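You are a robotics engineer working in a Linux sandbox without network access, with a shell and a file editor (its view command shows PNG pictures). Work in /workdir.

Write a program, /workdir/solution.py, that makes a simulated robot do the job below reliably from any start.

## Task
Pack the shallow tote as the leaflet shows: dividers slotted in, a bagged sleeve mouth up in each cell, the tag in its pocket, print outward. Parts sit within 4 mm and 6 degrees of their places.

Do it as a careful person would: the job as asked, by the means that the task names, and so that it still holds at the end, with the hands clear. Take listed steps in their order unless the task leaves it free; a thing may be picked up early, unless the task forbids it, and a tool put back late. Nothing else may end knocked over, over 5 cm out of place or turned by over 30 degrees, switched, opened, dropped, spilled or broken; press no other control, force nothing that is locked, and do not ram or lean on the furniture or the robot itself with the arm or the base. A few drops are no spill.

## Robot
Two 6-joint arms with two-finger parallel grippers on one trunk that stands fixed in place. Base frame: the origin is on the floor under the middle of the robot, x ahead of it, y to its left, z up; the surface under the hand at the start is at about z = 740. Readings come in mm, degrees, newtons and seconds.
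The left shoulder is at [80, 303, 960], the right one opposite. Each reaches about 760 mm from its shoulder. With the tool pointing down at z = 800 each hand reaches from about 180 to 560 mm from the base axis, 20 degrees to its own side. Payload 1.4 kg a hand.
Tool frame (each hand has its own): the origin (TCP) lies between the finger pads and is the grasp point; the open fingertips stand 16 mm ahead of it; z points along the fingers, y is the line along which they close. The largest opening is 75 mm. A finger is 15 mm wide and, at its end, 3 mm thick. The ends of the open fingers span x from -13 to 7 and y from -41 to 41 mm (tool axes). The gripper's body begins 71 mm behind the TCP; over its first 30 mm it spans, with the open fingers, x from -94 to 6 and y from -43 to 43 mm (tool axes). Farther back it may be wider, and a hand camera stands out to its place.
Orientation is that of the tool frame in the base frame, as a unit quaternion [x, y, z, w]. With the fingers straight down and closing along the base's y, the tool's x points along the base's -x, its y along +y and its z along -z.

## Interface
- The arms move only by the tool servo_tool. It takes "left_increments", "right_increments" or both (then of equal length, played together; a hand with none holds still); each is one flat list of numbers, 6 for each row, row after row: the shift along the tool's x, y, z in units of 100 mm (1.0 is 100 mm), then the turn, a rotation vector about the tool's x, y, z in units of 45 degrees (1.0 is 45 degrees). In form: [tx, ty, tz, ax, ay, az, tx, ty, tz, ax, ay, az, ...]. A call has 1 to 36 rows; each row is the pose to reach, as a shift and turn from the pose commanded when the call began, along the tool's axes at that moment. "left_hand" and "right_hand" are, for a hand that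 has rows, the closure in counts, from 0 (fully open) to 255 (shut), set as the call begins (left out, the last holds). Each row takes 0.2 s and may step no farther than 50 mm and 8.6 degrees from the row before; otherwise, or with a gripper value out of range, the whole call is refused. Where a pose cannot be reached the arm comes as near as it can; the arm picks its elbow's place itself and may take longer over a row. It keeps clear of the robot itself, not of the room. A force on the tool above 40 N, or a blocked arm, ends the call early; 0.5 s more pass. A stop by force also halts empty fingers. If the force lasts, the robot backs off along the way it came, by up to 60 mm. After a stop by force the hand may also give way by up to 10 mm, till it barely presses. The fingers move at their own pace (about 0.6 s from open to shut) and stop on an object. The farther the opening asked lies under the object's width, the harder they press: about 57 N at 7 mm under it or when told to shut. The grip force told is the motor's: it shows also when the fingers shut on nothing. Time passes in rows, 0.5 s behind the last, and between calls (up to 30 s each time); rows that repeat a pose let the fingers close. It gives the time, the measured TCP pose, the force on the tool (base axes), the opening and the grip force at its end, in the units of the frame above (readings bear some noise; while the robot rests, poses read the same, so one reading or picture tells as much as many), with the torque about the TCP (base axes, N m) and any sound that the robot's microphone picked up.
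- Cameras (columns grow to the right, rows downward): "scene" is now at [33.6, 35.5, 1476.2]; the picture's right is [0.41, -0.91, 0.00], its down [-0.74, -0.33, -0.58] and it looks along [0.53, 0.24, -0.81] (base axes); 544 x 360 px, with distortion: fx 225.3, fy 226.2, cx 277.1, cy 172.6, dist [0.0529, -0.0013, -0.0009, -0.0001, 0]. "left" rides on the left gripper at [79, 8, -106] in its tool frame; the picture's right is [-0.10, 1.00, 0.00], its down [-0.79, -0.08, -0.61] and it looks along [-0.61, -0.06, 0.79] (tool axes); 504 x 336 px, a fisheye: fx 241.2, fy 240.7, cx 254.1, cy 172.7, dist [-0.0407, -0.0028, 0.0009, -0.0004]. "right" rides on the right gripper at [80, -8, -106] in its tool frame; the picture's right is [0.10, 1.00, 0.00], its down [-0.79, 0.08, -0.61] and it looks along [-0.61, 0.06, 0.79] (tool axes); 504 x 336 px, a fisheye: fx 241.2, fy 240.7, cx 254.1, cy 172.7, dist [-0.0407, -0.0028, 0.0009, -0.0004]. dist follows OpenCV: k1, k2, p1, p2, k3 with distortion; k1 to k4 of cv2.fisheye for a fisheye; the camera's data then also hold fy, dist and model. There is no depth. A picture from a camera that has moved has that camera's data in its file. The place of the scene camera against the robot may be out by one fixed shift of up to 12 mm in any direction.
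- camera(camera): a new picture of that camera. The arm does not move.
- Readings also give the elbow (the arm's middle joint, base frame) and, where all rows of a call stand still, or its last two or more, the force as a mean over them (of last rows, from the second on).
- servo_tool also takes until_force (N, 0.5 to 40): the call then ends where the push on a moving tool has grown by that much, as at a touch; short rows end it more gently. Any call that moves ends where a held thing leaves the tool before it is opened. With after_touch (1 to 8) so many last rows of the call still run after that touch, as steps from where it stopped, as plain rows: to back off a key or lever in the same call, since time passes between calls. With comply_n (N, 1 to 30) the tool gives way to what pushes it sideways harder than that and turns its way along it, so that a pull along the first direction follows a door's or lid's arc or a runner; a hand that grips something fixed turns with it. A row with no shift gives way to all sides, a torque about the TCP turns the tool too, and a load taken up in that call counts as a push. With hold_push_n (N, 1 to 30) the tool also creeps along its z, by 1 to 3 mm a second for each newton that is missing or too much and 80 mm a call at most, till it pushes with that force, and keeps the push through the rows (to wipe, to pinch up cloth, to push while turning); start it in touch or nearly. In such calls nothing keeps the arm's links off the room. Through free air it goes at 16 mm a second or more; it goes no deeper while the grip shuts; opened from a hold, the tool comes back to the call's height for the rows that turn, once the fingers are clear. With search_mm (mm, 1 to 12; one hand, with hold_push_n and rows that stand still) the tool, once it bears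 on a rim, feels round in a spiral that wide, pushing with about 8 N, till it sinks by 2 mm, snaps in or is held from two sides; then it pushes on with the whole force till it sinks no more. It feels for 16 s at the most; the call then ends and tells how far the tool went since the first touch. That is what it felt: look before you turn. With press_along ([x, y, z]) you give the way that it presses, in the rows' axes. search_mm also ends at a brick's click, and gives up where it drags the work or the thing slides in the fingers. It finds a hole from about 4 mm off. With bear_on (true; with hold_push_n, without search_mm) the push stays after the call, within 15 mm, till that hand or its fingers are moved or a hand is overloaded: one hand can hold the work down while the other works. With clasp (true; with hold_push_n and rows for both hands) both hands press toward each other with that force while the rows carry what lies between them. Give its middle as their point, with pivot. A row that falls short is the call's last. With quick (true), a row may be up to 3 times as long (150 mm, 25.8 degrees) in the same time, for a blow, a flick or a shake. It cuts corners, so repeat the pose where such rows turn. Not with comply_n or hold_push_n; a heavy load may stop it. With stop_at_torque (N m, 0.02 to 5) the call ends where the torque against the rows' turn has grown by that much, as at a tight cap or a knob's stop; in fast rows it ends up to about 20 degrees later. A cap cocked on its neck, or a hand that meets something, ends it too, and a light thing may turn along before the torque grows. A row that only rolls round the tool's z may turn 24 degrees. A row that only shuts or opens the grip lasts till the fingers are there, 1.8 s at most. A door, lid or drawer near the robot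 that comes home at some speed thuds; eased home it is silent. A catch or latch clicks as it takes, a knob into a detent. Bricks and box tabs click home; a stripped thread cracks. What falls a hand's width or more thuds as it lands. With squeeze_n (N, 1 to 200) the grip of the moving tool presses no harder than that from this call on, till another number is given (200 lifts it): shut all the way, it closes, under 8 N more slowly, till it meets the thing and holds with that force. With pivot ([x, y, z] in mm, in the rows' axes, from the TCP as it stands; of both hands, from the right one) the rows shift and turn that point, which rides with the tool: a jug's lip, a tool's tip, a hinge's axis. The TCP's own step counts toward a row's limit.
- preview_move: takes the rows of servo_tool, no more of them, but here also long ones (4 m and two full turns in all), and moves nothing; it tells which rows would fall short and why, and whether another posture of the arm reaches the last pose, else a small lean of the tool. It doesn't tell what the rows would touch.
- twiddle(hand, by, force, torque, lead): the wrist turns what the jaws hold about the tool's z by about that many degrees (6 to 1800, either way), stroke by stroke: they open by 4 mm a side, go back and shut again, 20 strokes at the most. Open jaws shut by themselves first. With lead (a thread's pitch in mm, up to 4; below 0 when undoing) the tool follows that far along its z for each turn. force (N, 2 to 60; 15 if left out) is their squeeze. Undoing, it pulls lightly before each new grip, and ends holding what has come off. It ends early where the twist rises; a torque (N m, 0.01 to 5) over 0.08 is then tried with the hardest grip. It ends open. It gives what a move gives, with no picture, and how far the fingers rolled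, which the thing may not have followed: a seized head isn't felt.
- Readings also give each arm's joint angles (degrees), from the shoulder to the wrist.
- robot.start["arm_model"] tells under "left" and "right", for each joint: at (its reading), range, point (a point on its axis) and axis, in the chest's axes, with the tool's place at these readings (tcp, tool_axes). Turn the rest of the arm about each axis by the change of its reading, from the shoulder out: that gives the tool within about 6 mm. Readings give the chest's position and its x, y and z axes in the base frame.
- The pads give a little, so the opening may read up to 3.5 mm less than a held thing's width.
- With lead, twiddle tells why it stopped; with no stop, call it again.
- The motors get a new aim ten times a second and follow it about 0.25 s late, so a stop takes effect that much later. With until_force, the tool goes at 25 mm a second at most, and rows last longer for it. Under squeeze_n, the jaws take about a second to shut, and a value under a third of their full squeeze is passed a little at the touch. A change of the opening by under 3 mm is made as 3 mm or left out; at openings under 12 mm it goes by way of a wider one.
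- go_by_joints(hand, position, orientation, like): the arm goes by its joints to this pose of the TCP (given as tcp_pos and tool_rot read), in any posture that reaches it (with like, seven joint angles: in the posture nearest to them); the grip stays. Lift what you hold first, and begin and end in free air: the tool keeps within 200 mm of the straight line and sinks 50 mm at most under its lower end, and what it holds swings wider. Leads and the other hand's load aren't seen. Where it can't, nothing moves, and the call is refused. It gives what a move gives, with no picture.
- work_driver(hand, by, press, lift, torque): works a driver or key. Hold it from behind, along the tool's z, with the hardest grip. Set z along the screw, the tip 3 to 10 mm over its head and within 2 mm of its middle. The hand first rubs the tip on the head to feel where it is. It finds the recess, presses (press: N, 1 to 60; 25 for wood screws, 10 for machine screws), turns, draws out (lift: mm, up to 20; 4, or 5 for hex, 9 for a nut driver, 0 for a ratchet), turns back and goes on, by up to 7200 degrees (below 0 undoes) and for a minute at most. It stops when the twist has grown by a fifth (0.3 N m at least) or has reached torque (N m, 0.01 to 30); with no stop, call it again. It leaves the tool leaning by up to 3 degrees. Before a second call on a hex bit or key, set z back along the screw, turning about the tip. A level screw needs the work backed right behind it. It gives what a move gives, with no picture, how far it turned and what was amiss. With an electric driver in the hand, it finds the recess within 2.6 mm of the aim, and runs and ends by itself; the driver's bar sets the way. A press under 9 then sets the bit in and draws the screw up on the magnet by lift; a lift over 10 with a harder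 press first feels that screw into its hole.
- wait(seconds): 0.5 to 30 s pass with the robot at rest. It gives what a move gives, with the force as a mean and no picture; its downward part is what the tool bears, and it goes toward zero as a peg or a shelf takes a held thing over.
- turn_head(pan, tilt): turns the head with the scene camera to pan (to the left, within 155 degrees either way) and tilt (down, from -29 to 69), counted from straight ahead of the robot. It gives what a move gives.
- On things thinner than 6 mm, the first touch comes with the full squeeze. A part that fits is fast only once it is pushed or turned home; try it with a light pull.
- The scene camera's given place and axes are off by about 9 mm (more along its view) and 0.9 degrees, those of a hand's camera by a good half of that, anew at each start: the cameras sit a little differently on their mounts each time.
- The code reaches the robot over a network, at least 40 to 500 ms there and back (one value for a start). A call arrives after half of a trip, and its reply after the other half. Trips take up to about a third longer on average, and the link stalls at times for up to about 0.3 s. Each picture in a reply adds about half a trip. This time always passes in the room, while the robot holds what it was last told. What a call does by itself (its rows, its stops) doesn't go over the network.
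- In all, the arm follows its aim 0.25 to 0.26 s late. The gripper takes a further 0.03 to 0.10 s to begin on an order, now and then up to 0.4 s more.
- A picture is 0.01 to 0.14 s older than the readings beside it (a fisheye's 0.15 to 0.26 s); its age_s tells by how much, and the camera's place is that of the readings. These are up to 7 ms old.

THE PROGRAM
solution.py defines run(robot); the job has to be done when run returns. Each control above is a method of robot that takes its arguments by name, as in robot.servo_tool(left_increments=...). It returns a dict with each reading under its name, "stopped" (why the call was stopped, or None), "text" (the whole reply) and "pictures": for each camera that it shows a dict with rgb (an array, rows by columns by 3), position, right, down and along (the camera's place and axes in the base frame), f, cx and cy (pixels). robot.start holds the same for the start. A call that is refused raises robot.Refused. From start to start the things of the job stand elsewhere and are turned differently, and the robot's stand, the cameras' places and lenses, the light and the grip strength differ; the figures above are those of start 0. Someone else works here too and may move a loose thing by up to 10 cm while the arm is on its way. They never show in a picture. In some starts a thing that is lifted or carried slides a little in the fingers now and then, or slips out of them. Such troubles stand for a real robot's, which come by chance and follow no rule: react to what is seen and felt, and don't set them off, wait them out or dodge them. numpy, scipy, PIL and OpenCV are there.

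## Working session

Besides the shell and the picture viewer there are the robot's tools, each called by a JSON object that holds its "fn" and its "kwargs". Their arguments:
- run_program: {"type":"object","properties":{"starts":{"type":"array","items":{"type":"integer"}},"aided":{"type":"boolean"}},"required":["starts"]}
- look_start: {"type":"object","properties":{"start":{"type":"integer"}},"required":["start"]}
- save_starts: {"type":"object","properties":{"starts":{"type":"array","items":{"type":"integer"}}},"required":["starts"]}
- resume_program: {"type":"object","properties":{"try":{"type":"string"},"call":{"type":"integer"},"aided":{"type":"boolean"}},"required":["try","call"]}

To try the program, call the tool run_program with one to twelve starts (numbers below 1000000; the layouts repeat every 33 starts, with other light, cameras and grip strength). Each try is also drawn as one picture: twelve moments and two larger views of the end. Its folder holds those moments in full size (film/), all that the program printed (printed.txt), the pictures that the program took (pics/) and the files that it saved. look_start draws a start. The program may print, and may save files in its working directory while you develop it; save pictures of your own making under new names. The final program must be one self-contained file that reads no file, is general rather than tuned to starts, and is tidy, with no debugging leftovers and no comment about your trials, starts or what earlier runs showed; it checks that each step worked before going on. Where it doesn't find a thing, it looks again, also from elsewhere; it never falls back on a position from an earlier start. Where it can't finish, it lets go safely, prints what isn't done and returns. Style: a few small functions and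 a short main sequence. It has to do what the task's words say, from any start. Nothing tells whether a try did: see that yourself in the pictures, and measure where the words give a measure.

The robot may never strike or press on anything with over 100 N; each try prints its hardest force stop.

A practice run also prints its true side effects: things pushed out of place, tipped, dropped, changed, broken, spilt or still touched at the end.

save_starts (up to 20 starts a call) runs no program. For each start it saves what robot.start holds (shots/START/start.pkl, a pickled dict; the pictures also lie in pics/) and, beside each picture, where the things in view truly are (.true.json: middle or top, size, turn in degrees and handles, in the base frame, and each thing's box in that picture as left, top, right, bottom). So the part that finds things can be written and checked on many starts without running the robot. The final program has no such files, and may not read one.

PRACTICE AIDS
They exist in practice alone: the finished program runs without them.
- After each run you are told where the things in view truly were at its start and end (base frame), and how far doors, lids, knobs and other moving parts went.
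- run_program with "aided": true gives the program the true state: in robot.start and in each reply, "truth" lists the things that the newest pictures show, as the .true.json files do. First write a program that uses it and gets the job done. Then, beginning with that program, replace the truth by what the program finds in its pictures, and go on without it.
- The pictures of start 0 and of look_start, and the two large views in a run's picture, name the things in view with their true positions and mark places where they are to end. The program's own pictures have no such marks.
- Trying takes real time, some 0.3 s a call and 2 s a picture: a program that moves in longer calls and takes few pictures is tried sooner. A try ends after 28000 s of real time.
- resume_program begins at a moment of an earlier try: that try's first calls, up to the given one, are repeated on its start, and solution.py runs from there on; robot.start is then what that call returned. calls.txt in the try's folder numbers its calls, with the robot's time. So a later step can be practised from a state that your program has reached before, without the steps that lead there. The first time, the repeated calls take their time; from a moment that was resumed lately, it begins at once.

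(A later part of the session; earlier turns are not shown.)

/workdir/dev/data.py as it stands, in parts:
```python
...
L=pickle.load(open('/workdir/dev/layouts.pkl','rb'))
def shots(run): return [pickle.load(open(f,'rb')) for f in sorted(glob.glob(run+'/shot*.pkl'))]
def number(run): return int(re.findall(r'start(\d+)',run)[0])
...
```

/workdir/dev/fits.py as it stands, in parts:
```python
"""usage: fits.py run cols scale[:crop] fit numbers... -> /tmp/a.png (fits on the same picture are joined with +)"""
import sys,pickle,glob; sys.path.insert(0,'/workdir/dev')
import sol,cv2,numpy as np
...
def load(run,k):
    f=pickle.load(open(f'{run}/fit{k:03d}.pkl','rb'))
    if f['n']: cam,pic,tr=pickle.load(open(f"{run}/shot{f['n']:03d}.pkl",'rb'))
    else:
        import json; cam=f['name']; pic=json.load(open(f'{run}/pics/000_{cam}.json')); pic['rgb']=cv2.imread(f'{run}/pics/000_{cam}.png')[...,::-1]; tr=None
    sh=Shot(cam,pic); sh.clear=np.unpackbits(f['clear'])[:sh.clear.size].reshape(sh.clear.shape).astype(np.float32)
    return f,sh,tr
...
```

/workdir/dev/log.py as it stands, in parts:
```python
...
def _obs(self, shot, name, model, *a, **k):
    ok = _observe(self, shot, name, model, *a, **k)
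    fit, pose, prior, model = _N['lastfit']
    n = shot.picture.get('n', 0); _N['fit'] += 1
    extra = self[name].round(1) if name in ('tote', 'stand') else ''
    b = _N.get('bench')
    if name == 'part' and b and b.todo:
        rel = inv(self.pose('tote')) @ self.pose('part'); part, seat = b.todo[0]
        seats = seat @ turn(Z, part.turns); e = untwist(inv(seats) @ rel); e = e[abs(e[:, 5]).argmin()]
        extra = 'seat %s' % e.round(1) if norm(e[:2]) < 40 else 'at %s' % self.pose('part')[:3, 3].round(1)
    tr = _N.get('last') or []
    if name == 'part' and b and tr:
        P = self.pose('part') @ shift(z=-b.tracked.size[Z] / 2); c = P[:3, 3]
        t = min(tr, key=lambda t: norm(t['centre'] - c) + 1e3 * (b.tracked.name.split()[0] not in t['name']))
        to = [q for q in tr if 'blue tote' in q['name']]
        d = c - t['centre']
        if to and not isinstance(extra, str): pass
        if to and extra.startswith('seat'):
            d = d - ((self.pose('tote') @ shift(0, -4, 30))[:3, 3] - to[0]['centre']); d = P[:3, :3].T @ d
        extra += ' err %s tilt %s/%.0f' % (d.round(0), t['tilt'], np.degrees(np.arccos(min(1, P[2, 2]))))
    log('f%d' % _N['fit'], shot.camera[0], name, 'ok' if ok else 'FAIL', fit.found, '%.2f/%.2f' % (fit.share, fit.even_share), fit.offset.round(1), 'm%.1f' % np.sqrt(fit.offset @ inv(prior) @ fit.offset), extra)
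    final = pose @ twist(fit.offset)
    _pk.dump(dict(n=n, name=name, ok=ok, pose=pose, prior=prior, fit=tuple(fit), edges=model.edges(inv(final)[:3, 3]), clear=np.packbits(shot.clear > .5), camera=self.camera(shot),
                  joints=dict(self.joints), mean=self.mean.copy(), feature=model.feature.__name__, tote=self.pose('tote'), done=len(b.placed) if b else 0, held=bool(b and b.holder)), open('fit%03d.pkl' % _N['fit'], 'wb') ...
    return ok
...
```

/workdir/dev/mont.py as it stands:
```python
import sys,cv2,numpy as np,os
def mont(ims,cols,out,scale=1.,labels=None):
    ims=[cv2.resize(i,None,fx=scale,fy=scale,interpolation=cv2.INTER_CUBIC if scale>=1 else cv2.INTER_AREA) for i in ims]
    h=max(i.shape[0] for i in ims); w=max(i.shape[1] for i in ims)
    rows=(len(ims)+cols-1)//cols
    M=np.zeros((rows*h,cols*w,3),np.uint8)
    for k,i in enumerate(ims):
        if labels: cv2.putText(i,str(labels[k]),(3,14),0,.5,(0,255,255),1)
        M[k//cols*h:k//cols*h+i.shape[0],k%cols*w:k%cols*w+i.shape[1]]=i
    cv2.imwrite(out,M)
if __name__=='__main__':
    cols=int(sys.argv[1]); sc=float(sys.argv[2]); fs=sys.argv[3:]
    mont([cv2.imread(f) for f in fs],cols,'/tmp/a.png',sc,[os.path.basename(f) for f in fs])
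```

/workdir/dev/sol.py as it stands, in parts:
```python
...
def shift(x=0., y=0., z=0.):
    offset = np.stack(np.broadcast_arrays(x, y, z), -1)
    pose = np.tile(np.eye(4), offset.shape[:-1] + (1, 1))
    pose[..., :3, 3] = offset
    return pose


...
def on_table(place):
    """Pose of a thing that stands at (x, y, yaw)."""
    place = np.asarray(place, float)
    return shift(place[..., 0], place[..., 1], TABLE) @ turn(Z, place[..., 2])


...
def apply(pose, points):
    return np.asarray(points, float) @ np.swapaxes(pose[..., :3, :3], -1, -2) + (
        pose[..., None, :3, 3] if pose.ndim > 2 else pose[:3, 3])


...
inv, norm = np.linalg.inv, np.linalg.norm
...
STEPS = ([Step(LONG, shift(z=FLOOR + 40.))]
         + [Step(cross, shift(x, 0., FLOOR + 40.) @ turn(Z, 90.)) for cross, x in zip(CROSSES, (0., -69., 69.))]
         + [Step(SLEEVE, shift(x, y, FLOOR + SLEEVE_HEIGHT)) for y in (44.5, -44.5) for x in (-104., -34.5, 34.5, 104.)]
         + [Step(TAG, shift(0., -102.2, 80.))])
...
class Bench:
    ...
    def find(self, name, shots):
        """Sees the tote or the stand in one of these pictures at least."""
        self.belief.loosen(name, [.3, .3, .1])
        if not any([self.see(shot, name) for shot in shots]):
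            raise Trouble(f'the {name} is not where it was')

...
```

View /tmp/a.png

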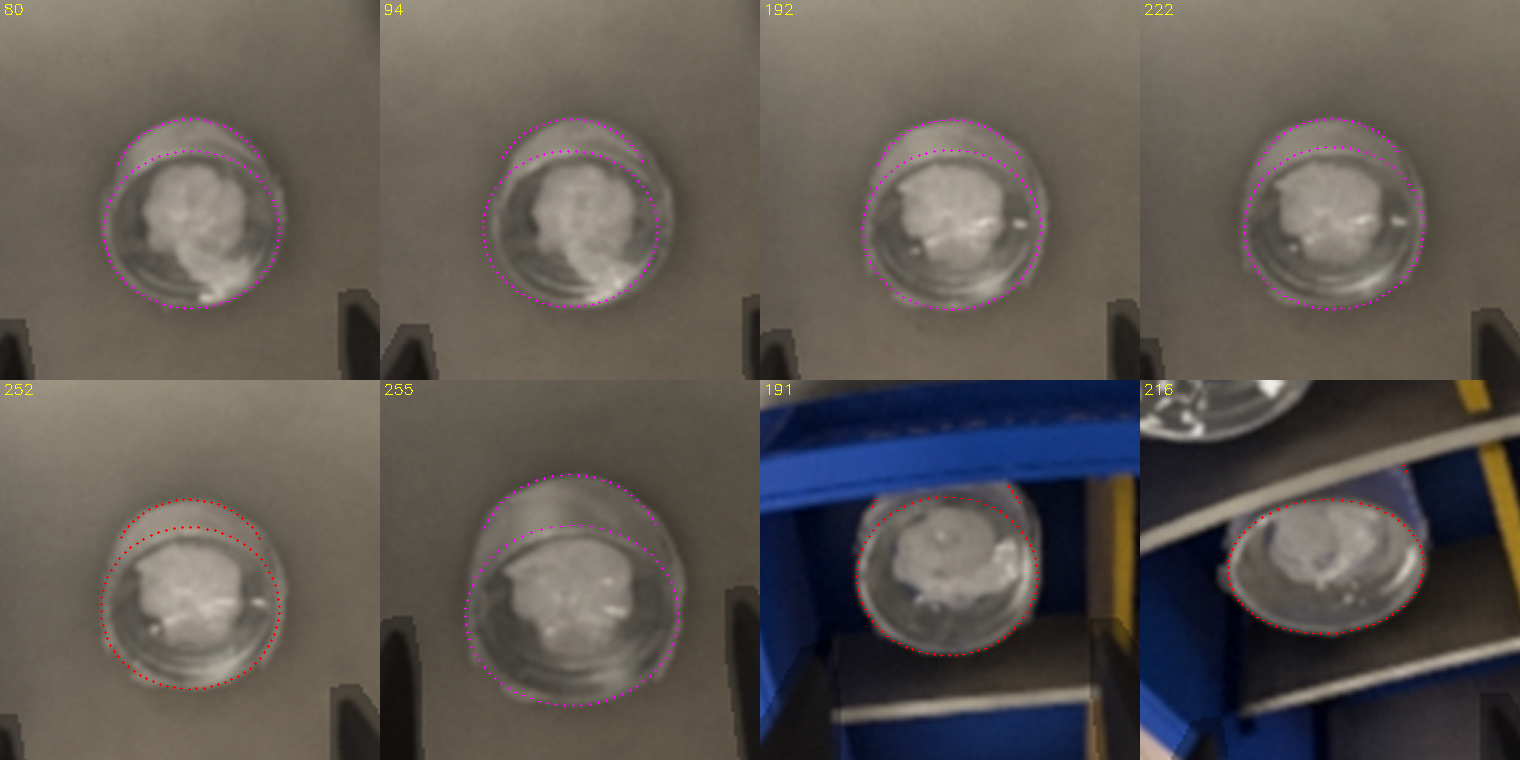

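```bash
cd /workdir; for r in 016_start2 016_start0; do echo $r; awk '/== set_in_cell/{p=1} /== take_sleeve|== recover|== take_flat/{p=0} p' runs/$r/log.txt | grep "part\|== set_in\|grip" | sed -e 's/^\[[0-9]* t[0-9]*\] //' -e 's/ l part//' -e 's/ tilt 0\/0//' | sed -e 's/\(f[0-9]* [a-zA-Z]* [0-9]* [0-9.]*\)\/[0-9.]* \[[^]]*\]/\1/' | cut -c1-110; done | head -130
```

```text
016_start2
== set_in_cell step 4
f132 ok 65 0.87 m0.3 seat [-2 1.8 64.3 -0.1 0.2 0.1] err [-1 1 1]
f134 ok 15 0.94 m0.1 seat [-3.3 -1.7 1 -0.2 0.1 0] err [-3 1 1] tilt 1/0
f136 ok 16 0.94 m0.1 seat [-2.9 -1.7 1.1 -0.2 0.2 0.1] err [-3 1 1] tilt 1/0
f138 ok 20 0.95 m0.0 seat [1 0.6 0.9 0 0 0] err [-3 2 1]
grip left 58.0 57.8
f140 ok 38 0.78 m1.4 seat [3.5 0.1 0.3 0 0 0] err [-1 1 0]
== set_in_cell step 4
f146 ok 68 0.91 m0.5 seat [-0.4 -2.7 63.5 -0.6 0.3 0.1] err [-1 0 1] tilt 1/1
f148 ok 19 1.00 m0.1 seat [-1.5 -0.1 1 -0.6 0.3 0.2] err [-3 1 1] tilt 1/1
f150 ok 20 1.00 m0.1 seat [-0.7 0.6 1.2 -0.2 0.2 -0.1] err [-3 1 0] tilt 1/0
grip left 58.0 57.8
f152 ok 41 0.84 m0.8 seat [1.5 -0.4 0.2 0 0 0] err [0 0 0]
== set_in_cell step 5
f156 ok 61 0.82 m0.5 seat [-5.1 -0.1 61.8 -0.5 0.8 0.2] err [-1 1 1] tilt 1/1
f158 ok 26 0.84 m1.0 seat [-3.1 -1.3 1.7 -0.2 -0.5 0.2] err [-2 1 1] tilt 1/1
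f160 ok 28 0.82 m0.3 seat [0.2 0.1 1.2 0 -0.2 -0.2] err [-1 0 0] tilt 1/0
grip left 58.0 58.1
f162 ok 58 0.79 m0.5 seat [1.2 -0.4 0.1 0 0 0] err [-2 0 0]
== set_in_cell step 6
f167 ok 63 0.85 m0.7 seat [-3.6 7.6 62.1 -0.5 1.3 -0.7] err [-2 0 1] tilt 1/1
f169 ok 25 0.86 m0.2 seat [-1.1 0.6 0.6 -0.3 0.1 -0.1] err [-2 1 1]
grip left 58.0 58.1
f171 ok 59 0.82 m0.3 seat [-0.4 -0.3 0 0 0 0] err [-1 0 0]
== set_in_cell step 7
f175 ok 63 0.85 m0.4 seat [-1.9 -0.6 61.5 -0.3 1.5 0] err [-1 1 3] tilt 2/2
f177 ok 25 0.76 m0.4 seat [-0.3 0.4 1 -0.2 0 -0.1] err [-2 1 1] tilt 1/0
grip left 58.0 58.1
f179 ok 60 0.83 m0.7 seat [0.7 -0.3 0.3 0 0 0] err [-1 1 0]
== set_in_cell step 8
f183 ok 52 0.71 m0.4 seat [3.1 -0.4 63.4 -0.4 -0.1 -0.2] err [0 0 1] tilt 1/0
f185 ok 23 0.59 m0.2 seat [1.4 0.9 1.5 -0.3 0.1 0] err [0 0 1] tilt 1/0
f187 ok 21 0.57 m0.3 seat [1.2 0.8 1.5 0 0.2 -0.1] err [0 0 2] tilt 1/0
f189 ok 22 0.59 m0.4 seat [0.2 0.9 2.3 0 -0.4 -0.2] err [-1 0 2] tilt 1/0
grip left 58.0 58.1
f191 ok 52 0.67 m0.9 seat [2.6 0.6 0 0 0 0] err [1 -1 0]
== set_in_cell step 9
f212 ok 63 0.84 m0.9 seat [-5.7 0.2 61.3 -0.6 2.3 0.1] err [-1 0 1] tilt 2/2
f214 ok 31 0.82 m0.5 seat [0.5 0.9 2.2 -0.1 0.7 0] err [0 0 1] tilt 0/1
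grip left 58.0 57.8
f216 ok 73 0.99 m0.3 seat [0.6 -0.7 0 0 0 0] err [0 0 0]
016_start0
== set_in_cell step 4
f115 ok 72 0.97 m0.8 seat [-8.5 -2.8 63.8 -0.4 0.5 0.3] err [0 1 0] tilt 1/1
f117 FAIL 13 1.00 m0.1 seat [-3.6 -1.5 0 -0.3 0.4 0.1] err [-1 0 0] tilt 1/1
f118 FAIL 11 1.00 m0.1 seat [-3.6 -1.5 0 -0.3 0.4 0.1] err [-1 0 0] tilt 1/1
f119 FAIL 13 1.00 m0.1 seat [-3.6 -1.5 0 -0.3 0.4 0.1] err [-1 0 0] tilt 1/1
f121 ok 15 1.00 m0.1 seat [-2.5 -1.7 0.1 -0.2 0.4 -0.1] err [-2 1 -1] tilt 1/0
f123 ok 17 1.00 m0.1 seat [-1.7 -1.3 0.3 -0.1 0.4 -0.1] err [-1 1 -1] tilt 1/0
f125 ok 16 1.00 m0.1 seat [-1.2 -1.6 0.1 -0.2 0.2 -0.1] err [-2 1 0] tilt 1/0
grip left 58.0 57.9
f127 ok 45 0.88 m0.5 seat [0 -1.5 -0.1 0 0 0] err [-1 1 0]
== set_in_cell step 5
f131 ok 65 0.88 m0.5 seat [-3 -2.1 63.5 -0.4 0.7 0.5] err [0 0 0] tilt 1/1
f133 ok 29 0.97 m0.3 seat [-2.3 -2.2 0 -0.3 0.1 -0.2] err [0 1 0] tilt 1/0
f135 ok 30 1.00 m0.1 seat [-2.2 -2.2 0.1 -0.1 0.3 -0.1] err [0 1 0] tilt 1/0
f137 ok 29 1.00 m0.1 seat [-2.1 -1.4 0.1 -0.1 0.1 0.2] err [-1 1 0] tilt 1/0
f139 ok 29 1.00 m0.0 seat [-2.3 -1.4 0.2 0 0.1 -0.1] err [-1 1 0] tilt 1/0
grip left 58.0 57.9
f141 ok 67 0.91 m1.1 seat [-1.8 -1.5 -0.3 0 0 0] err [-1 1 0]
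== set_in_cell step 6
f145 ok 70 0.95 m2.7 seat [-7.6 -5.4 54.9 -0.2 0.2 0] err [0 1 0] tilt 1/0
f147 ok 29 0.88 m0.3 seat [-3 -1.1 0.7 -0.1 0.3 0] err [-1 0 0] tilt 1/0
f149 ok 29 0.94 m0.1 seat [-3 -1.4 0.1 -0.2 0.3 0] err [0 1 -1] tilt 1/0
f151 ok 30 0.86 m0.1 seat [-1.9 -1 0.4 -0.1 0.2 0] err [0 1 -1] tilt 1/0
f153 ok 29 0.85 m0.1 seat [-1.9 -0.7 0.3 0 0.1 0.1] err [0 1 -1] tilt 1/0
grip left 58.0 57.9
f155 ok 66 0.88 m0.9 seat [-1.6 -1.9 -0.2 0 0 0] err [0 0 0]
== set_in_cell step 7
f159 ok 70 0.95 m0.6 seat [-4.2 -5.1 59.5 -0.1 0.8 -0.1] err [0 1 1] tilt 2/1
f161 ok 33 0.72 m1.5 seat [-0.3 -1.8 2.1 0.2 1.3 -0.1] err [1 0 -1] tilt 1/1
f163 ok 26 0.74 m0.5 seat [-1.5 -0.8 -0.6 -0.1 0.6 0.1] err [1 0 -1] tilt 0/1
f165 ok 25 0.71 m0.3 seat [-2.1 -1.2 -0.7 0.1 0.4 -0.2] err [2 0 -1] tilt 1/0
f167 ok 26 0.67 m0.1 seat [-1.4 -1 -0.1 0 0.2 0] err [3 0 -1] tilt 1/0
grip left 58.0 57.9
f169 ok 62 0.81 m1.2 seat [-3.2 -1 -0.1 0 0 0] err [0 0 0]
== set_in_cell step 7
f175 ok 67 0.91 m0.8 seat [-5.2 -4.3 62.7 -0.4 0.2 0] err [0 1 0] tilt 1/0
f177 ok 28 0.82 m0.3 seat [-1.4 -1.6 0.5 -0.1 0.4 0.1] err [0 0 0] tilt 2/0
f179 ok 27 0.79 m0.2 seat [-0.8 -1.7 0.5 -0.2 0.1 -0.2] err [0 0 -1] tilt 1/0
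f181 ok 28 0.78 m0.1 seat [-0.5 -1.9 0.4 0 0.1 0.1] err [0 0 -1] tilt 1/0
f183 ok 28 0.82 m0.1 seat [-0.7 -1.4 0.4 -0.1 0.1 -0.1] err [0 1 -1] tilt 1/0
grip left 58.0 57.9
f185 ok 66 0.89 m0.6 seat [-0.4 -1.5 -0.1 0 0 0] err [0 -1 0]
== set_in_cell step 8
f194 ok 64 0.89 m0.6 seat [-0.4 -1.9 65.1 -0.6 0.3 0.1] err [1 1 0] tilt 0/1
f196 ok 29 0.83 m0.2 seat [-0.2 -0.4 0.8 -0.2 0.2 0] err [1 0 0]
grip left 58.0 57.9
f198 ok 69 0.85 m0.4 seat [0.1 -0.4 -0.1 0 0 0] err [1 0 0]
== set_in_cell step 9
f202 ok 64 0.88 m0.6 seat [-0.4 -4.9 61.8 -0.5 1.1 0.3] err [1 0 1] tilt 1/1
f204 ok 48 0.89 m0.3 seat [-0.6 0.4 3.4 0.1 0.1 0] err [1 1 -1] tilt 1/0
grip left 58.0 57.9
f206 ok 73 0.84 m0.5 seat [-1.1 0.7 -0.1 0 0 0] err [0 1 0]
== set_in_cell step 10
f215 ok 68 0.93 m0.5 seat [-5 -3.8 62.1 -0.3 1 0] err [0 0 0] tilt 1/1
f217 ok 45 0.82 m1.5 seat [-2.8 -1.7 2.1 0.1 0.8 -0.1] err [-2 0 2] tilt 1/1
f219 ok 46 0.90 m0.2 seat [-2.9 -1.5 1.9 0 0.7 -0.1] err [-2 0 2] tilt 1/1
f221 ok 46 0.90 m0.1 seat [-3 -1.6 1.9 0.1 0.5 -0.1] err [-2 0 1] tilt 1/1
f223 ok 45 0.88 m0.1 seat [-2.8 -1.6 1.8 0.1 0.5 -0.1] err [-2 0 1] tilt 1/1
grip left 58.0 57.9
f225 ok 72 0.82 m0.8 seat [-1.6 -1.6 -0.1 0 0 0] err [0 0 0]
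== set_in_cell step 11
f231 ok 68 0.94 m0.5 seat [-6.4 -5.9 59.7 -0.7 0.5 0.3] err [0 0 1] tilt 2/1
f233 ok 28 0.90 m0.2 seat [-2.8 -1.6 0.5 -0.2 0.5 0.1] err [0 0 -1] tilt 2/1
f235 ok 28 0.90 m0.1 seat [-2.1 -1.6 0.3 -0.1 0.2 0] err [0 -1 -1] tilt 1/0
f237 ok 28 0.90 m0.0 seat [-1.9 -1.5 0.3 -0.1 0.2 0.1] err [0 -1 -1] tilt 1/0
f239 ok 28 0.90 m0.1 seat [-1.8 -1.4 0.2 -0.1 0.1 0] err [0 0 -1] tilt 1/0
grip left 58.0 58.2
f241 ok 57 0.75 m0.7 seat [-1.4 -1 -0.2 0 0 0] err [0 0 0]
```

```bash
cd /workdir; cat > dev/hist.py <<'E'
"""true places of the parts in the tote's frame whenever they change. usage: hist.py run"""
import sys,pickle,glob; sys.path.insert(0,'/workdir/dev')
from sol import *
import fits
run=fits.find(sys.argv[1]); last={}
for p in sorted(glob.glob(run+'/shot*.pkl'),key=lambda p:int(p.split('shot')[-1][:-4])):
    cam,pic,tr=pickle.load(open(p,'rb')); to=[t for t in tr if 'blue tote' in t['name']]
    if not to: continue
    T=on_table([*to[0]['centre'][:2],to[0]['yaw']])@shift(0,4.); out=[]
    now=(*to[0]['centre'][:2],to[0]['yaw'])
    if last.get('tote')!=now: out.append('TOTE %s'%(now,)); last['tote']=now
    for k,(part,seat) in enumerate(STEPS):
        for t in tr:
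            if part.name in t['name'] and 'stand' not in t['name']:
                d=apply(inv(T),t['centre'])-(seat@shift(z=-part.size[Z]/2))[:3,3]
                if norm(d[:2])<25 and d[2]<3:
                    if k not in last or norm(last[k]-d)>1.1: out.append('%d:%s'%(k,d.round(1).tolist())); last[k]=d
    if out: print(p.split('shot')[-1][:-4],' '.join(out))
E
python dev/hist.py 016_start2; awk '/== set_in_cell step 5/{p=1} /== take_sleeve|== recover|== take_flat/{p=0} p' runs/016_start0/log.txt | cut -c1-150
```

```text
004 TOTE (509.0, 57.0, -13.0)
016 TOTE (501.0, 43.0, -6.0)
037 0:[0.7, -0.9, 1.0]
062 TOTE (501.0, 42.0, -6.0) 0:[0.6, 0.1, 0.0]
064 1:[0.5, 1.1, 0.0]
092 1:[-0.4, -0.0, 0.0] 2:[0.2, -0.2, 0.0]
145 TOTE (470.0, 121.0, -80.0) 1:[0.9, 0.9, 0.0]
164 3:[-0.1, 1.1, 0.0]
179 TOTE (470.0, 120.0, -80.0) 1:[-0.3, 0.1, 0.0]
181 4:[0.4, -2.8, 0.0]
185 4:[3.8, -0.4, 0.0]
203 4:[1.5, -2.0, 0.0]
205 4:[1.7, -1.0, 1.0]
219 5:[-1.1, -2.6, 1.0]
221 5:[1.4, -0.0, 1.0]
224 5:[2.4, -0.2, 0.0]
233 TOTE (460.0, 115.0, -79.0) 4:[2.9, -2.4, 0.0] 5:[2.3, -4.5, 0.0]
235 6:[0.3, -0.3, 0.0]
249 7:[1.2, 0.3, 0.0]
263 8:[1.5, 0.3, 0.0]
313 9:[1.2, 0.1, 1.0]
316 9:[1.0, -0.9, 0.0]
[167 t260] == set_in_cell step 5
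[168 t267] mv r 31 [135 -580 990] miss [-1.1 -0.5 0.1] [-0.2 -0.3 0.4] room 48 w 14.1 
[169 t271] mv l 14 [449 132 845] miss [-1.9 -0.1 -4] [0.4 1.1 -0.7] room 62 w 46.8 
[170 t271] f130 l tote ok 89 1.00/1.00 [1.8 -0.4 0.7 0 -0.3 -0.1] m1.3 [412 89.6 -78.6]
[170 t271] f131 l part ok 65 0.88/0.80 [0.1 0.1 -0.1 0.1 -0.6 0] m0.5 seat [-3 -2.1 63.5 -0.4 0.7 0.5] err [0 0 0] tilt 1/1
[171 t274] mv l 9 [449 132 780] miss [-1.2 -0.3 -2.6] [0.5 0.2 0] room 139 w 46.8 
[172 t274] f132 l tote ok 70 1.00/1.00 [0.8 -0.1 0.3 0 -0.1 0] m0.8 [411.9 89.6 -78.6]
[172 t274] f133 l part ok 29 0.97/0.96 [-0.3 0 0.1 0 -0.2 0] m0.3 seat [-2.3 -2.2 0 -0.3 0.1 -0.2] err [0 1 0] tilt 1/0
[173 t275] mv l 1 [449 131 779] miss [-1.5 -0.1 -1.1] [0.3 0.2 0.1] room 151 w 46.8 
[174 t275] f134 l tote ok 70 1.00/1.00 [0.5 0 0.3 0 -0.1 -0.1] m0.6 [411.8 89.5 -78.6]
[174 t275] f135 l part ok 30 1.00/1.00 [-0.1 0 0.1 0 0 0] m0.1 seat [-2.2 -2.2 0.1 -0.1 0.3 -0.1] err [0 1 0] tilt 1/0
[175 t277] mv l 1 [449 131 778] miss [-0.6 0.4 -1.1] [0.1 0 -0.3] room 151 w 46.8 
[176 t277] f136 l tote ok 71 1.00/1.00 [0.4 0.2 0.2 0 -0.1 0] m0.5 [411.8 89.5 -78.6]
[176 t277] f137 l part ok 29 1.00/1.00 [-0.1 0 0.1 0 0 0] m0.1 seat [-2.1 -1.4 0.1 -0.1 0.1 0.2] err [-1 1 0] tilt 1/0
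[177 t278] mv l 1 [449 131 778] miss [-0.8 0.4 -1.1] [0.1 0 0] room 152 w 46.8 
[178 t278] f138 l tote ok 70 1.00/1.00 [0.5 0 0.4 0 -0.1 0] m0.6 [411.7 89.5 -78.6]
[178 t278] f139 l part ok 29 1.00/1.00 [-0.1 0 0.1 0 0 0] m0.0 seat [-2.3 -1.4 0.2 0 0.1 -0.1] err [-1 1 0] tilt 1/0
[179 t280] mv l 1 [449 131 778] miss [-0.8 0.6 -1.2] [0.1 0 0] room 152 w 46.8 
[180 t280] grip left 58.0 57.9
[181 t283] mv l 7 [449 132 833] miss [2.3 -1 3.5] [-0.6 -0.9 0.5] room 139 w 57.9 c
[181 t283] == check_seated step 5
[182 t283] f140 l tote ok 86 1.00/1.00 [0.3 0.8 0.3 0.1 -0.1 0.1] m0.6 [411.9 89.5 -78.6]
[182 t283] f141 l part ok 67 0.91/0.84 [-1.8 -1.5 -0.4 0 0.1 0] m1.1 seat [-1.8 -1.5 -0.3 0 0 0] err [-1 1 0] tilt 0/0
```

```bash
cd /workdir; sed -n '/^\[17[5-9] /,/^\[186 /p' runs/016_start2/log.txt | cut -c1-160; sed -n '/^\[224 /,/^\[233 /p' runs/016_start2/log.txt | cut -c1-160;  python dev/fits.py 016_start2 2 1.5 131+132 133+134 139+140 157+158
```

```text
[175 t277] f130 l part ok 57 0.56/0.54 [-0.5 0.6 -0.4 0.3 -0.1 0] m0.8 at [612.8 309.6 769.6] err [-1 6 0] tilt 0/0
[176 t279] mv l 3 [613 310 772] miss [0.5 0 1.7] [-0.2 0.1 0] room 42 w 70.2 
[177 t281] grip left 0.0 47.0
[177 t281] == set_in_cell step 4
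[178 t285] mv l 14 [503 231 843] miss [-1.5 2.7 -5.3] [0.3 0.4 -0.4] room 20 w 47.0 
[179 t285] f131 l tote ok 125 0.98/0.96 [-0.1 -1.1 -1.8 -0.2 -0.1 0.2] m1.8 [476.7 121.2 -79.7]
[179 t285] f132 l part ok 65 0.87/0.85 [-0.1 0.1 -0.3 0.1 -0.2 0] m0.3 seat [-2 1.8 64.3 -0.1 0.2 0.1] err [-1 1 1] tilt 0/0
[180 t288] mv l 9 [502 231 779] miss [-3.9 0.6 -2.7] [0.2 0.3 -0.2] room 104 w 47.0 
[181 t288] f133 l tote ok 90 0.94/0.88 [1.8 -0.3 -0.6 -0.1 0.1 0] m2.1 [476.9 120.8 -79.7]
[181 t288] f134 l part ok 15 0.94/0.94 [0 0 0.1 0 0.1 0] m0.1 seat [-3.3 -1.7 1 -0.2 0.1 0] err [-3 1 1] tilt 1/0
[182 t289] mv l 1 [502 231 777] miss [-3.8 1.2 -0.8] [0.2 0.2 -0.2] room 117 w 47.0 
[183 t289] f135 l tote ok 95 0.97/0.93 [0.6 -0.7 -0.3 0 0 0] m1.1 [476.9 120.5 -79.7]
[183 t289] f136 l part ok 16 0.94/0.94 [0 0 0 0 0.1 0] m0.1 seat [-2.9 -1.7 1.1 -0.2 0.2 0.1] err [-3 1 1] tilt 1/0
[184 t290] mv l 1 [502 230 777] miss [-0.1 -0.5 -0.7] [0 0 -0.1] room 117 w 47.0 
[185 t290] f137 l tote ok 100 1.00/1.00 [0.3 -0.2 -0.4 0 0 0] m0.8 [476.9 120.4 -79.7]
[185 t290] f138 l part ok 20 0.95/0.94 [0 0 0 0 0 0] m0.0 seat [1 0.6 0.9 0 0 0] err [-3 2 1] tilt 0/0
[186 t292] grip left 58.0 57.8
[224 t355] f161 l tote ok 88 0.99/0.98 [1.2 0 0.6 0 -0.1 0] m0.8 [475.3 120.4 280.5]
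[224 t355] f162 l part ok 58 0.79/0.76 [1.2 -0.5 0.1 0 0 0] m0.5 seat [1.2 -0.4 0.1 0 0 0] err [-2 0 0] tilt 0/0
[224 t355] == take_sleeve step 6
[225 t356] grip left 70.0 70.2
[226 t360] mv l 15 [576 324 832] miss [3.2 -2.9 4.2] [0.6 -0.6 -0.2] room 54 w 70.2 
[227 t360] f163 l part ok 73 0.72/0.57 [-17.9 -11.6 -1.1 0.1 0.1 -0.1] m2.6 at [562.7 309.1 769.7] err [0 7 0] tilt 0/0
[228 t363] mv l 7 [563 309 794] miss [1.5 -1.8 1.2] [0.5 -0.3 0.2] room 69 w 70.2 
[229 t363] f164 l part ok 59 0.58/0.40 [-0.5 -2.5 -0.1 -0.1 0 -0.1] m1.5 at [562.8 307.8 769.7] err [0 6 0] tilt 0/0
[230 t364] mv l 3 [563 308 772] miss [0.9 -0.3 0.4] [0 0.1 0.1] room 89 w 70.2 
[231 t366] grip left 0.0 47.0
[231 t366] == set_in_cell step 6
[232 t370] mv l 16 [526 94 844] miss [-3.1 1.6 -6.1] [0.6 1 -0.3] room 47 w 47.0 
[233 t370] f165 l tote FAIL 56 0.85/0.72 [3 -5.4 1.2 -0.5 -0.2 -0.4] m3.8 [475.5 120.6 280.5]
```

View /tmp/a.png

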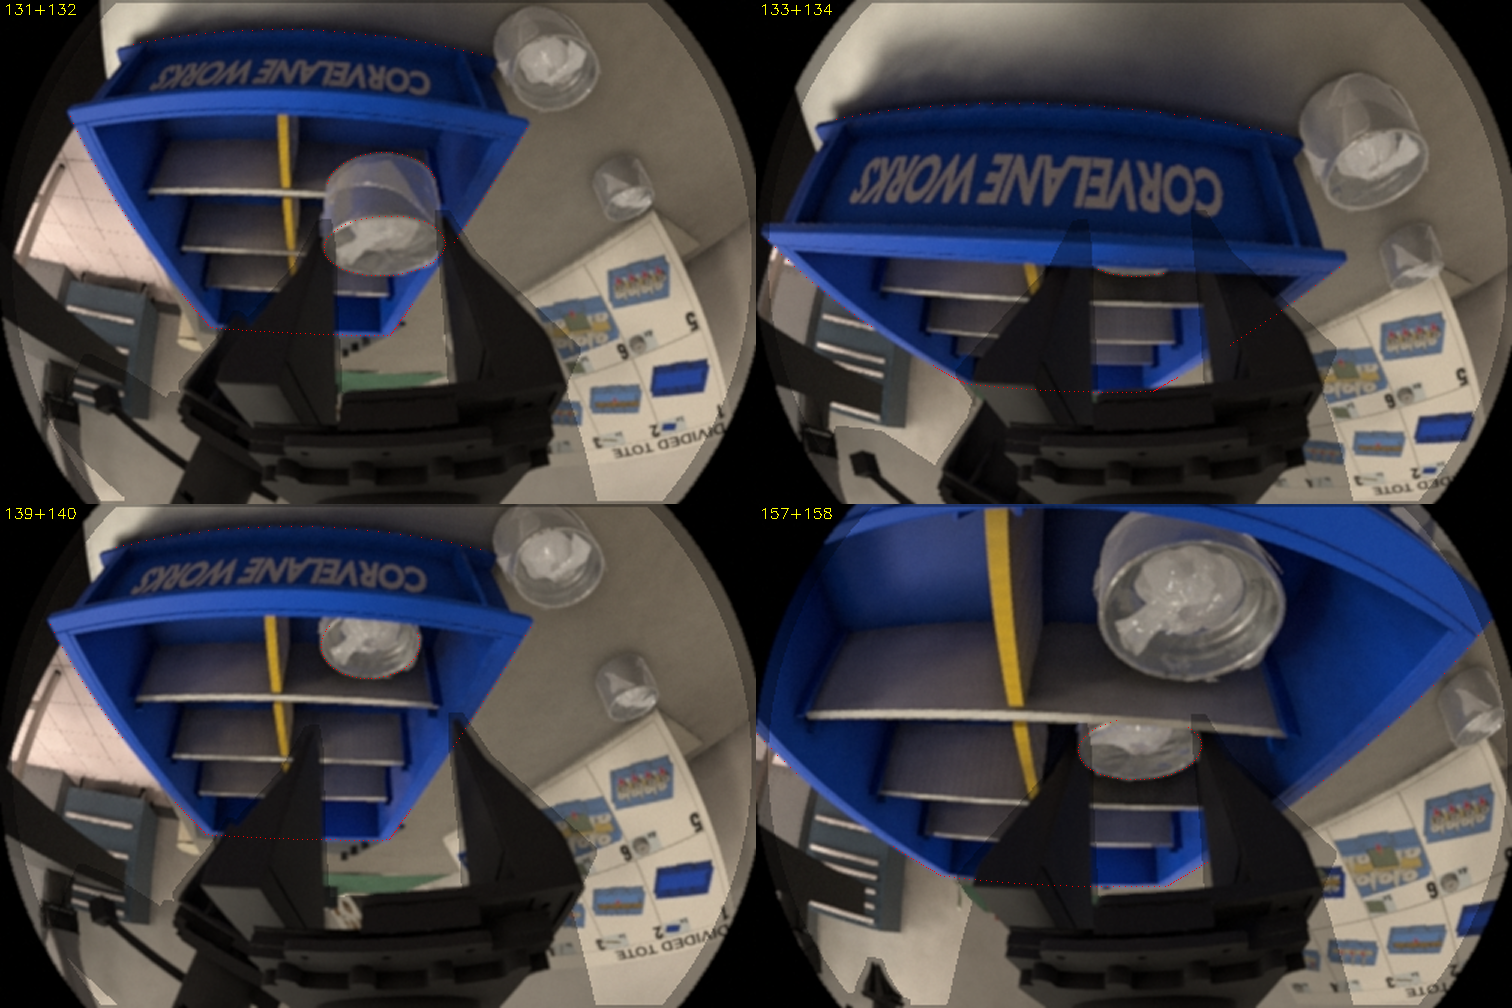

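```bash
cd /workdir; sed -n '/^\[12[7-9] /,/^\[146 /p' runs/016_start2/log.txt | cut -c1-160; python - <<'E'
import pickle,glob,numpy as np
last=None
for p in sorted(glob.glob('/workdir/runs/016_start2/shot*.pkl')):
    cam,pic,tr=pickle.load(open(p,'rb'))
    s=[tuple(t['centre']) for t in tr if 'sleeve' in t['name'] and np.hypot(t['centre'][0]-560,t['centre'][1]-300)<50]+[(*t['centre'][:2],t['yaw']) for t in tr if 'blue tote' in t['name']]
    if s!=last: print(p[-7:-4],cam,s)
    last=s
E
```

```text
[127 t201] f94 l part FAIL 34 0.35/0.20 [-3.8 -3.6 -3.7 0 0.6 -0.1] m0.8 at [492 268 770] err [4 1 0] tilt 0/0
[127 t201] f95 l part FAIL 47 0.48/0.48 [-5.7 -0.3 1 0.8 -1.4 0] m1.3 at [492 268 770] err [4 1 0] tilt 0/0
[127 t201] f96 l part FAIL 34 0.35/0.20 [-3.8 -3.6 -3.7 0 0.6 -0.1] m0.8 at [492 268 770] err [4 1 0] tilt 0/0
[127 t201] !! take_sleeve a sleeve is not where it was
[127 t201] == recover step 3
[127 t201] == survey step 3
[128 t203] mv r 3 [135 -580 990] miss [-0.1 0.6 0] [0 0.1 0] room 48 w 14.0 
[129 t208] mv l 21 [135 580 990] miss [0.2 0.2 1.3] [0 -0.3 0] room 34 w 69.9 
[131 t209] f97 s tote ok 172 0.97/0.94 [2.4 1.1 0 0 0 0.1] m0.3 [504.8 44.8 354.1]
[131 t209] f98 s stand ok 277 0.91/0.84 [-0.3 0 0.3 0 0 -0.1] m0.3 [513.8 -204.3 354]
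[131 t209] == survey step 3
[132 t211] mv r 3 [135 -580 990] miss [0.3 0.1 1.1] [-0.1 -0.2 0] room 48 w 14.0 
[133 t213] mv l 3 [135 580 990] miss [0.2 -0.7 0.8] [0 0 -0.2] room 48 w 69.9 
[135 t214] f99 s tote ok 173 0.97/0.95 [2.4 0.9 0 0 0 0] m0.3 [504.8 44.8 354.1]
[135 t214] f100 s stand ok 280 0.92/0.87 [-0.1 0 0.3 0 0 0] m0.3 [513.8 -204.3 354]
[135 t214] == plan_drag step 3
[135 t214] == drag_tote step 3
[136 t216] grip left 32.0 32.1
[137 t223] mv l 32 [392 -38 842] miss [-0.3 -0.4 1.8] [0.2 0 0] room 41 w 32.1 
[138 t223] f101 l tote ok 146 0.97/0.96 [-2.6 -4.2 3.7 -0.3 -0.6 0] m1.6 [504.3 45.5 354]
[139 t225] mv l 3 [391 -37 822] miss [-0.5 -0.1 2] [0.1 0 0.2] room 52 w 32.1 
[140 t227] mv l 4 [391 -37 792] miss [0.4 -0.5 0.4] [0 0.2 0.1] room 58 w 32.1 
[141 t228] grip left 0.0 11.3
[142 t234] mv l 24 [366 208 792] miss [-0.5 0.2 -2.8] [-0.7 0.4 -0.5] room 71 w 11.3 c
[143 t235] grip left 32.0 32.4
[144 t237] mv l 7 [365 208 840] miss [-1.8 0.2 -2.2] [-0.1 0 -0.1] room 120 w 32.4 c
[145 t237] f102 l tote ok 144 0.97/0.96 [-0.6 0.1 -1.9 -0.3 0.2 0.2] m0.7 [476.8 121.6 -80.2]
[145 t237] == take_flat step 3
[146 t238] grip right 24.0 24.0
004 scene [(509.0, 57.0, -13.0)]
016 right [(501.0, 43.0, -6.0)]
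062 right [(501.0, 42.0, -6.0)]
145 left [(566.0, 300.0, 755.0), (470.0, 121.0, -80.0)]
179 left [(563.0, 302.0, 755.0), (470.0, 120.0, -80.0)]
233 left [(460.0, 115.0, -79.0)]
```

```bash
cd /workdir; sed -n '/== take_flat step 0/,/^\[4[0-9] /p' runs/016_start9/log.txt | head -60 | cut -c1-170
```

```text
[10 t28] == take_flat step 0
[11 t30] grip right 24.0 24.7
[12 t34] mv r 17 [378 -316 829] miss [-1.1 -1.3 0.2] [-0.1 0.1 -0.1] room 33 w 24.7 
[13 t34] f8 r stand ok 307 0.87/0.72 [1 -0.2 -0.1 -0.1 0.5 0.4] m1.3 [415.3 -386.4 1.7]
[14 t37] mv r 3 [381 -315 812] miss [-0.4 0.6 -1.4] [0 0.1 0.1] room 106 w 24.7 
[15 t39] mv r 4 [381 -315 784] miss [-0.7 0.5 0.3] [0 0.1 0.1] room 110 w 24.7 
[16 t40] grip right 0.0 3.1
[17 t42] mv r 6 [379 -315 823] miss [-0.3 -0.8 -3.6] [-0.1 0 0] room 105 w 3.1 c
[17 t42] == insert_flat step 0
[18 t46] mv r 16 [416 -151 855] miss [1.2 0.4 1.4] [-0.1 0.2 -0.1] room 67 w 3.1 
[19 t46] f9 r tote ok 76 1.00/1.00 [0.7 -0.1 0.4 0 0 0] m0.6 [418.2 -114.8 267.3]
[20 t50] mv l 8 [315 -3 983] miss [-1.5 -0.6 -0.1] [0.2 -0.1 0.3] room 81 w 74.9 
[23 t50] f10 r tote ok 76 1.00/1.00 [0.2 0.1 0.1 0 0 0] m0.4 [418.4 -114.8 267.3]
[23 t50] f11 s tote ok 53 1.00/1.00 [0.1 0.3 -0.3 0 0 0] m0.3 [418.5 -114.8 267.3]
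[23 t50] f12 l tote ok 109 0.98/0.98 [-5 1.3 -0.8 -0.2 0.3 0.4] m1.8 [418.2 -114.5 267.5]
[23 t50] f13 l part ok 187 0.96/0.96 [-0.5 0 0.2 0.3 -0.3 0.2] m0.8 seat [0.4 -0.8 76.6 0.4 -0.1 0.2] err [0 -1 1] tilt 0/0
[23 t50] f14 s part ok 31 1.00/1.00 [-0.1 0.2 -0.4 0 0 0] m0.7 seat [0.3 -0.7 76.5 0.5 -0.1 0.2] err [0 0 1] tilt 0/0
[23 t50] f15 r part ok 53 0.95/0.95 [0 0.1 -0.2 -0.6 0.2 -0.2] m1.8 seat [0.4 -0.6 76.3 -0.1 0.1 0] err [0 -1 0] tilt 0/0
[23 t50] == slot_in step 0
[24 t52] mv r 2 [417 -147 846] miss [-0.9 -1.5 -0.2] [-0.2 0.2 0.2] room 80 w 3.1 
[25 t52] f16 r tote ok 74 1.00/1.00 [0.8 0.8 0.2 0 0.1 -0.2] m1.1 [418.3 -114.7 267.5]
[26 t56] mv r 9 [417 -155 830] miss [0.5 2.4 -3.2] [0.2 -0.7 0] room 86 w 3.1 c
[27 t56] f17 r tote ok 68 1.00/1.00 [0.5 -1 0.3 -0.1 -0.1 0.1] m1.2 [418.3 -114.7 267.5]
[28 t59] mv r 11 [417 -151 775] miss [0.7 0.6 3.2] [-0.1 -0.4 -0.1] room 92 w 3.1 c
[31 t59] f18 r tote ok 38 1.00/1.00 [-0.4 0 0.2 0 0 0] m0.3 [418.2 -114.7 267.5]
[31 t59] f19 s tote ok 44 1.00/1.00 [0.1 0.3 -0.1 0 0 0] m0.4 [418.3 -114.8 267.5]
[31 t59] f20 l tote ok 84 1.00/1.00 [0.1 0 0 0 0 0] m0.3 [418.4 -114.9 267.5]
[31 t59] f21 l part ok 141 0.97/0.97 [0 0 0.9 0.1 -0.2 0] m0.7 seat [0.3 -0.5 0.4 0.2 -0.6 0.1] err [0 0 0] tilt 0/1
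[31 t59] f22 s part ok 26 1.00/1.00 [0 0.1 -0.1 0 0 0] m0.3 seat [0.2 -0.5 0.3 0.2 -0.6 0.1] err [0 0 0] tilt 0/1
[31 t59] f23 r part FAIL 24 0.43/0.43 [0.1 0 0 -0.1 0 0] m0.5 seat [0.2 -0.5 0.3 0.2 -0.6 0.1] err [0 0 0] tilt 0/1
[31 t59] f24 r part ok 44 0.66/0.62 [1.4 0.5 -4.3 1.5 -6.9 -0.7] m3.5 seat [1.7 0.1 -3.9 1.7 -7.4 -0.6] err [4 1 -4] tilt 0/8
[32 t64] mv r 11 [418 -152 863] miss [0.2 -0.8 -3.6] [0.1 0 0] room 65 w 3.1 c
[35 t64] f25 r tote ok 79 1.00/1.00 [0.6 -0.7 0.3 -0.1 -0.1 0.2] m1.1 [418.3 -115 267.5]
[35 t64] f26 s tote ok 45 0.98/0.98 [0.1 0.2 -0.1 0 0 0] m0.4 [418.4 -115.2 267.6]
[35 t64] f27 l tote ok 100 0.97/0.95 [-0.1 -0.1 -0.2 -0.1 0 0] m0.4 [418.5 -115.2 267.5]
[35 t64] f28 l part FAIL 149 0.77/0.04 [7.4 -0.3 3.7 0.4 7.3 0.4] m2.9 seat [-0.5 -0.6 72.4 -0.2 -0.2 -0.1] err [2 0 -4] tilt 7/0
[35 t64] f29 l part ok 178 0.92/0.92 [-0.8 -0.5 4.5 -0.1 7.1 0.6] m1.9 seat [-1.3 -0.9 76.9 -0.3 6.9 0.4] err [-1 0 1] tilt 7/7
[35 t64] f30 s part FAIL 14 1.00/1.00 [0 0 0 0 0 0] m0.1 seat [-1.3 -0.9 76.9 -0.3 6.9 0.4] err [-1 0 1] tilt 7/7
[35 t64] f31 s part FAIL 14 1.00/1.00 [0 0 0 0 0 0] m0.1 seat [-1.3 -0.9 76.9 -0.3 6.9 0.4] err [-1 0 1] tilt 7/7
[35 t64] f32 r part ok 47 0.84/0.84 [-0.1 -0.3 -0.6 -1.2 0.1 0] m2.9 seat [-1.5 -1.2 76.3 -1.5 6.9 0.5] err [-1 -1 0] tilt 7/7
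[35 t64] == slot_in step 0
[36 t67] mv r 4 [417 -148 846] miss [1 -1.6 0.6] [0.2 0.1 -0.3] room 72 w 3.1 
[37 t67] f33 r tote ok 73 1.00/1.00 [0.2 0.7 0 0 0.1 -0.1] m0.8 [418.4 -115.5 267.6]
[38 t71] mv r 9 [417 -155 830] miss [-1.1 2.6 -2.1] [0.1 -0.4 -0.4] room 87 w 3.1 c
[39 t71] f34 r tote ok 67 1.00/1.00 [0.5 -0.3 0 0 -0.1 0.1] m0.6 [418.5 -115.6 267.6]
[40 t72] mv r 1 [417 -151 830] miss [-2.1 1.5 -3.6] [-0.1 -0.3 -0.2] room 88 w 3.1 
```

```bash
cd /workdir; python dev/fits.py 016_start9 2 1.5 23 24 21 15; sed -n '/^\[5[5-9][0-9] /,$p' runs/016_start9/log.txt | grep -v "== \(survey\|recover\)\|135 -\?580\| s stand\| s tote" | head -32 | cut -c1-170
```

```text
[550 t933] mv l 20 [572 744 832] miss [-2.7 -1.8 31.3] [-0.9 -0.4 -0.5] room 7 w 69.9 
[551 t933] f484 l part FAIL 7 0.10/0.06 [-3.5 -5 -1.3 0 0.1 -0.1] m0.7 at [576 748 770] err [168 695 -4] tilt 0/0
[551 t933] f485 l part FAIL 7 0.11/0.00 [-13.3 -15.8 -2.5 -0.1 0.3 -0.1] m1.6 at [576 748 770] err [168 695 -4] tilt 0/0
[551 t933] f486 l part FAIL 7 0.10/0.06 [-3.5 -5 -1.3 0 0.1 -0.1] m0.7 at [576 748 770] err [168 695 -4] tilt 0/0
[551 t933] !! take_sleeve a sleeve is not where it was
[555 t941] == take_sleeve step 11
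[556 t943] grip right 70.0 69.9
[558 t952] mv r 34 [244 14 832] miss [-1.1 -1.6 1.6] [-0.1 0.1 0.4] room 49 w 69.9 
[559 t952] f489 r part ok 61 0.72/0.64 [1.6 3.9 1.6 -0.1 0 0.1] m0.7 at [240.4 12.1 770.3] err [8 -3 0] tilt 0/0
[560 t953] mv r 5 [240 12 794] miss [1.7 -0.7 29.7] [-0.3 0.1 0.3] room 101 w 69.9 
[561 t955] mv r 4 [240 12 794] miss [1.9 -0.7 28.8] [-0.2 0 0.3] room 105 w 69.9 
[562 t957] mv r 4 [240 12 794] miss [1.4 -0.5 28.7] [-0.3 0.1 0.2] room 106 w 69.9 
[562 t957] !! take_sleeve something is in the way of the right hand
[567 t969] == take_sleeve step 11
[568 t970] grip left 70.0 69.9
[570 t980] mv l 37 [649 41 832] miss [-0.3 0.7 1.2] [-0.1 0.1 0.1] room 40 w 69.9 
[571 t980] f492 l part FAIL 18 0.17/0.16 [6.5 4.4 -8.2 0 0.7 0.2] m1.4 at [654 38 770] err [182 48 -4] tilt 0/0
[571 t980] f493 l part FAIL 20 0.19/0.16 [9.1 4.8 -9.4 -0.3 1.2 0.2] m1.3 at [654 38 770] err [182 48 -4] tilt 0/0
[571 t980] f494 l part FAIL 18 0.17/0.16 [6.5 4.4 -8.2 0 0.7 0.2] m1.4 at [654 38 770] err [182 48 -4] tilt 0/0
[571 t980] !! take_sleeve a sleeve is not where it was
[576 t992] == take_sleeve step 11
[577 t994] grip right 70.0 69.9
[579 t1003] mv r 34 [244 14 832] miss [-1.4 2.1 16.9] [0 0.1 0.2] room 35 w 69.9 
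[580 t1003] f497 r part ok 64 0.74/0.67 [1 3.6 1.1 -0.3 0 0.1] m0.5 at [241.5 11.5 770] err [9 -3 0] tilt 0/0
[581 t1005] mv r 7 [241 12 794] miss [1 1 28.5] [-0.2 0.1 0.3] room 93 w 69.9 
[582 t1007] mv r 4 [241 12 794] miss [-0.6 0.9 30.1] [-0.1 0.1 0.1] room 106 w 69.9 
[583 t1009] mv r 4 [241 12 794] miss [1.8 1.9 27.3] [-0.2 0.1 0.3] room 106 w 69.9 
[583 t1009] !! take_sleeve something is in the way of the right hand
[588 t1027] == take_sleeve step 11
[589 t1028] grip right 70.0 69.9
[591 t1037] mv r 34 [244 14 832] miss [1.3 0.3 19.5] [-0.3 0.1 0.1] room 35 w 69.9 
[592 t1037] f500 r part FAIL 15 0.17/0.09 [-13.9 10.8 1.3 1 0.6 -0.9] m1.3 at [244 14 770] err [12 -1 0] tilt 0/0
```

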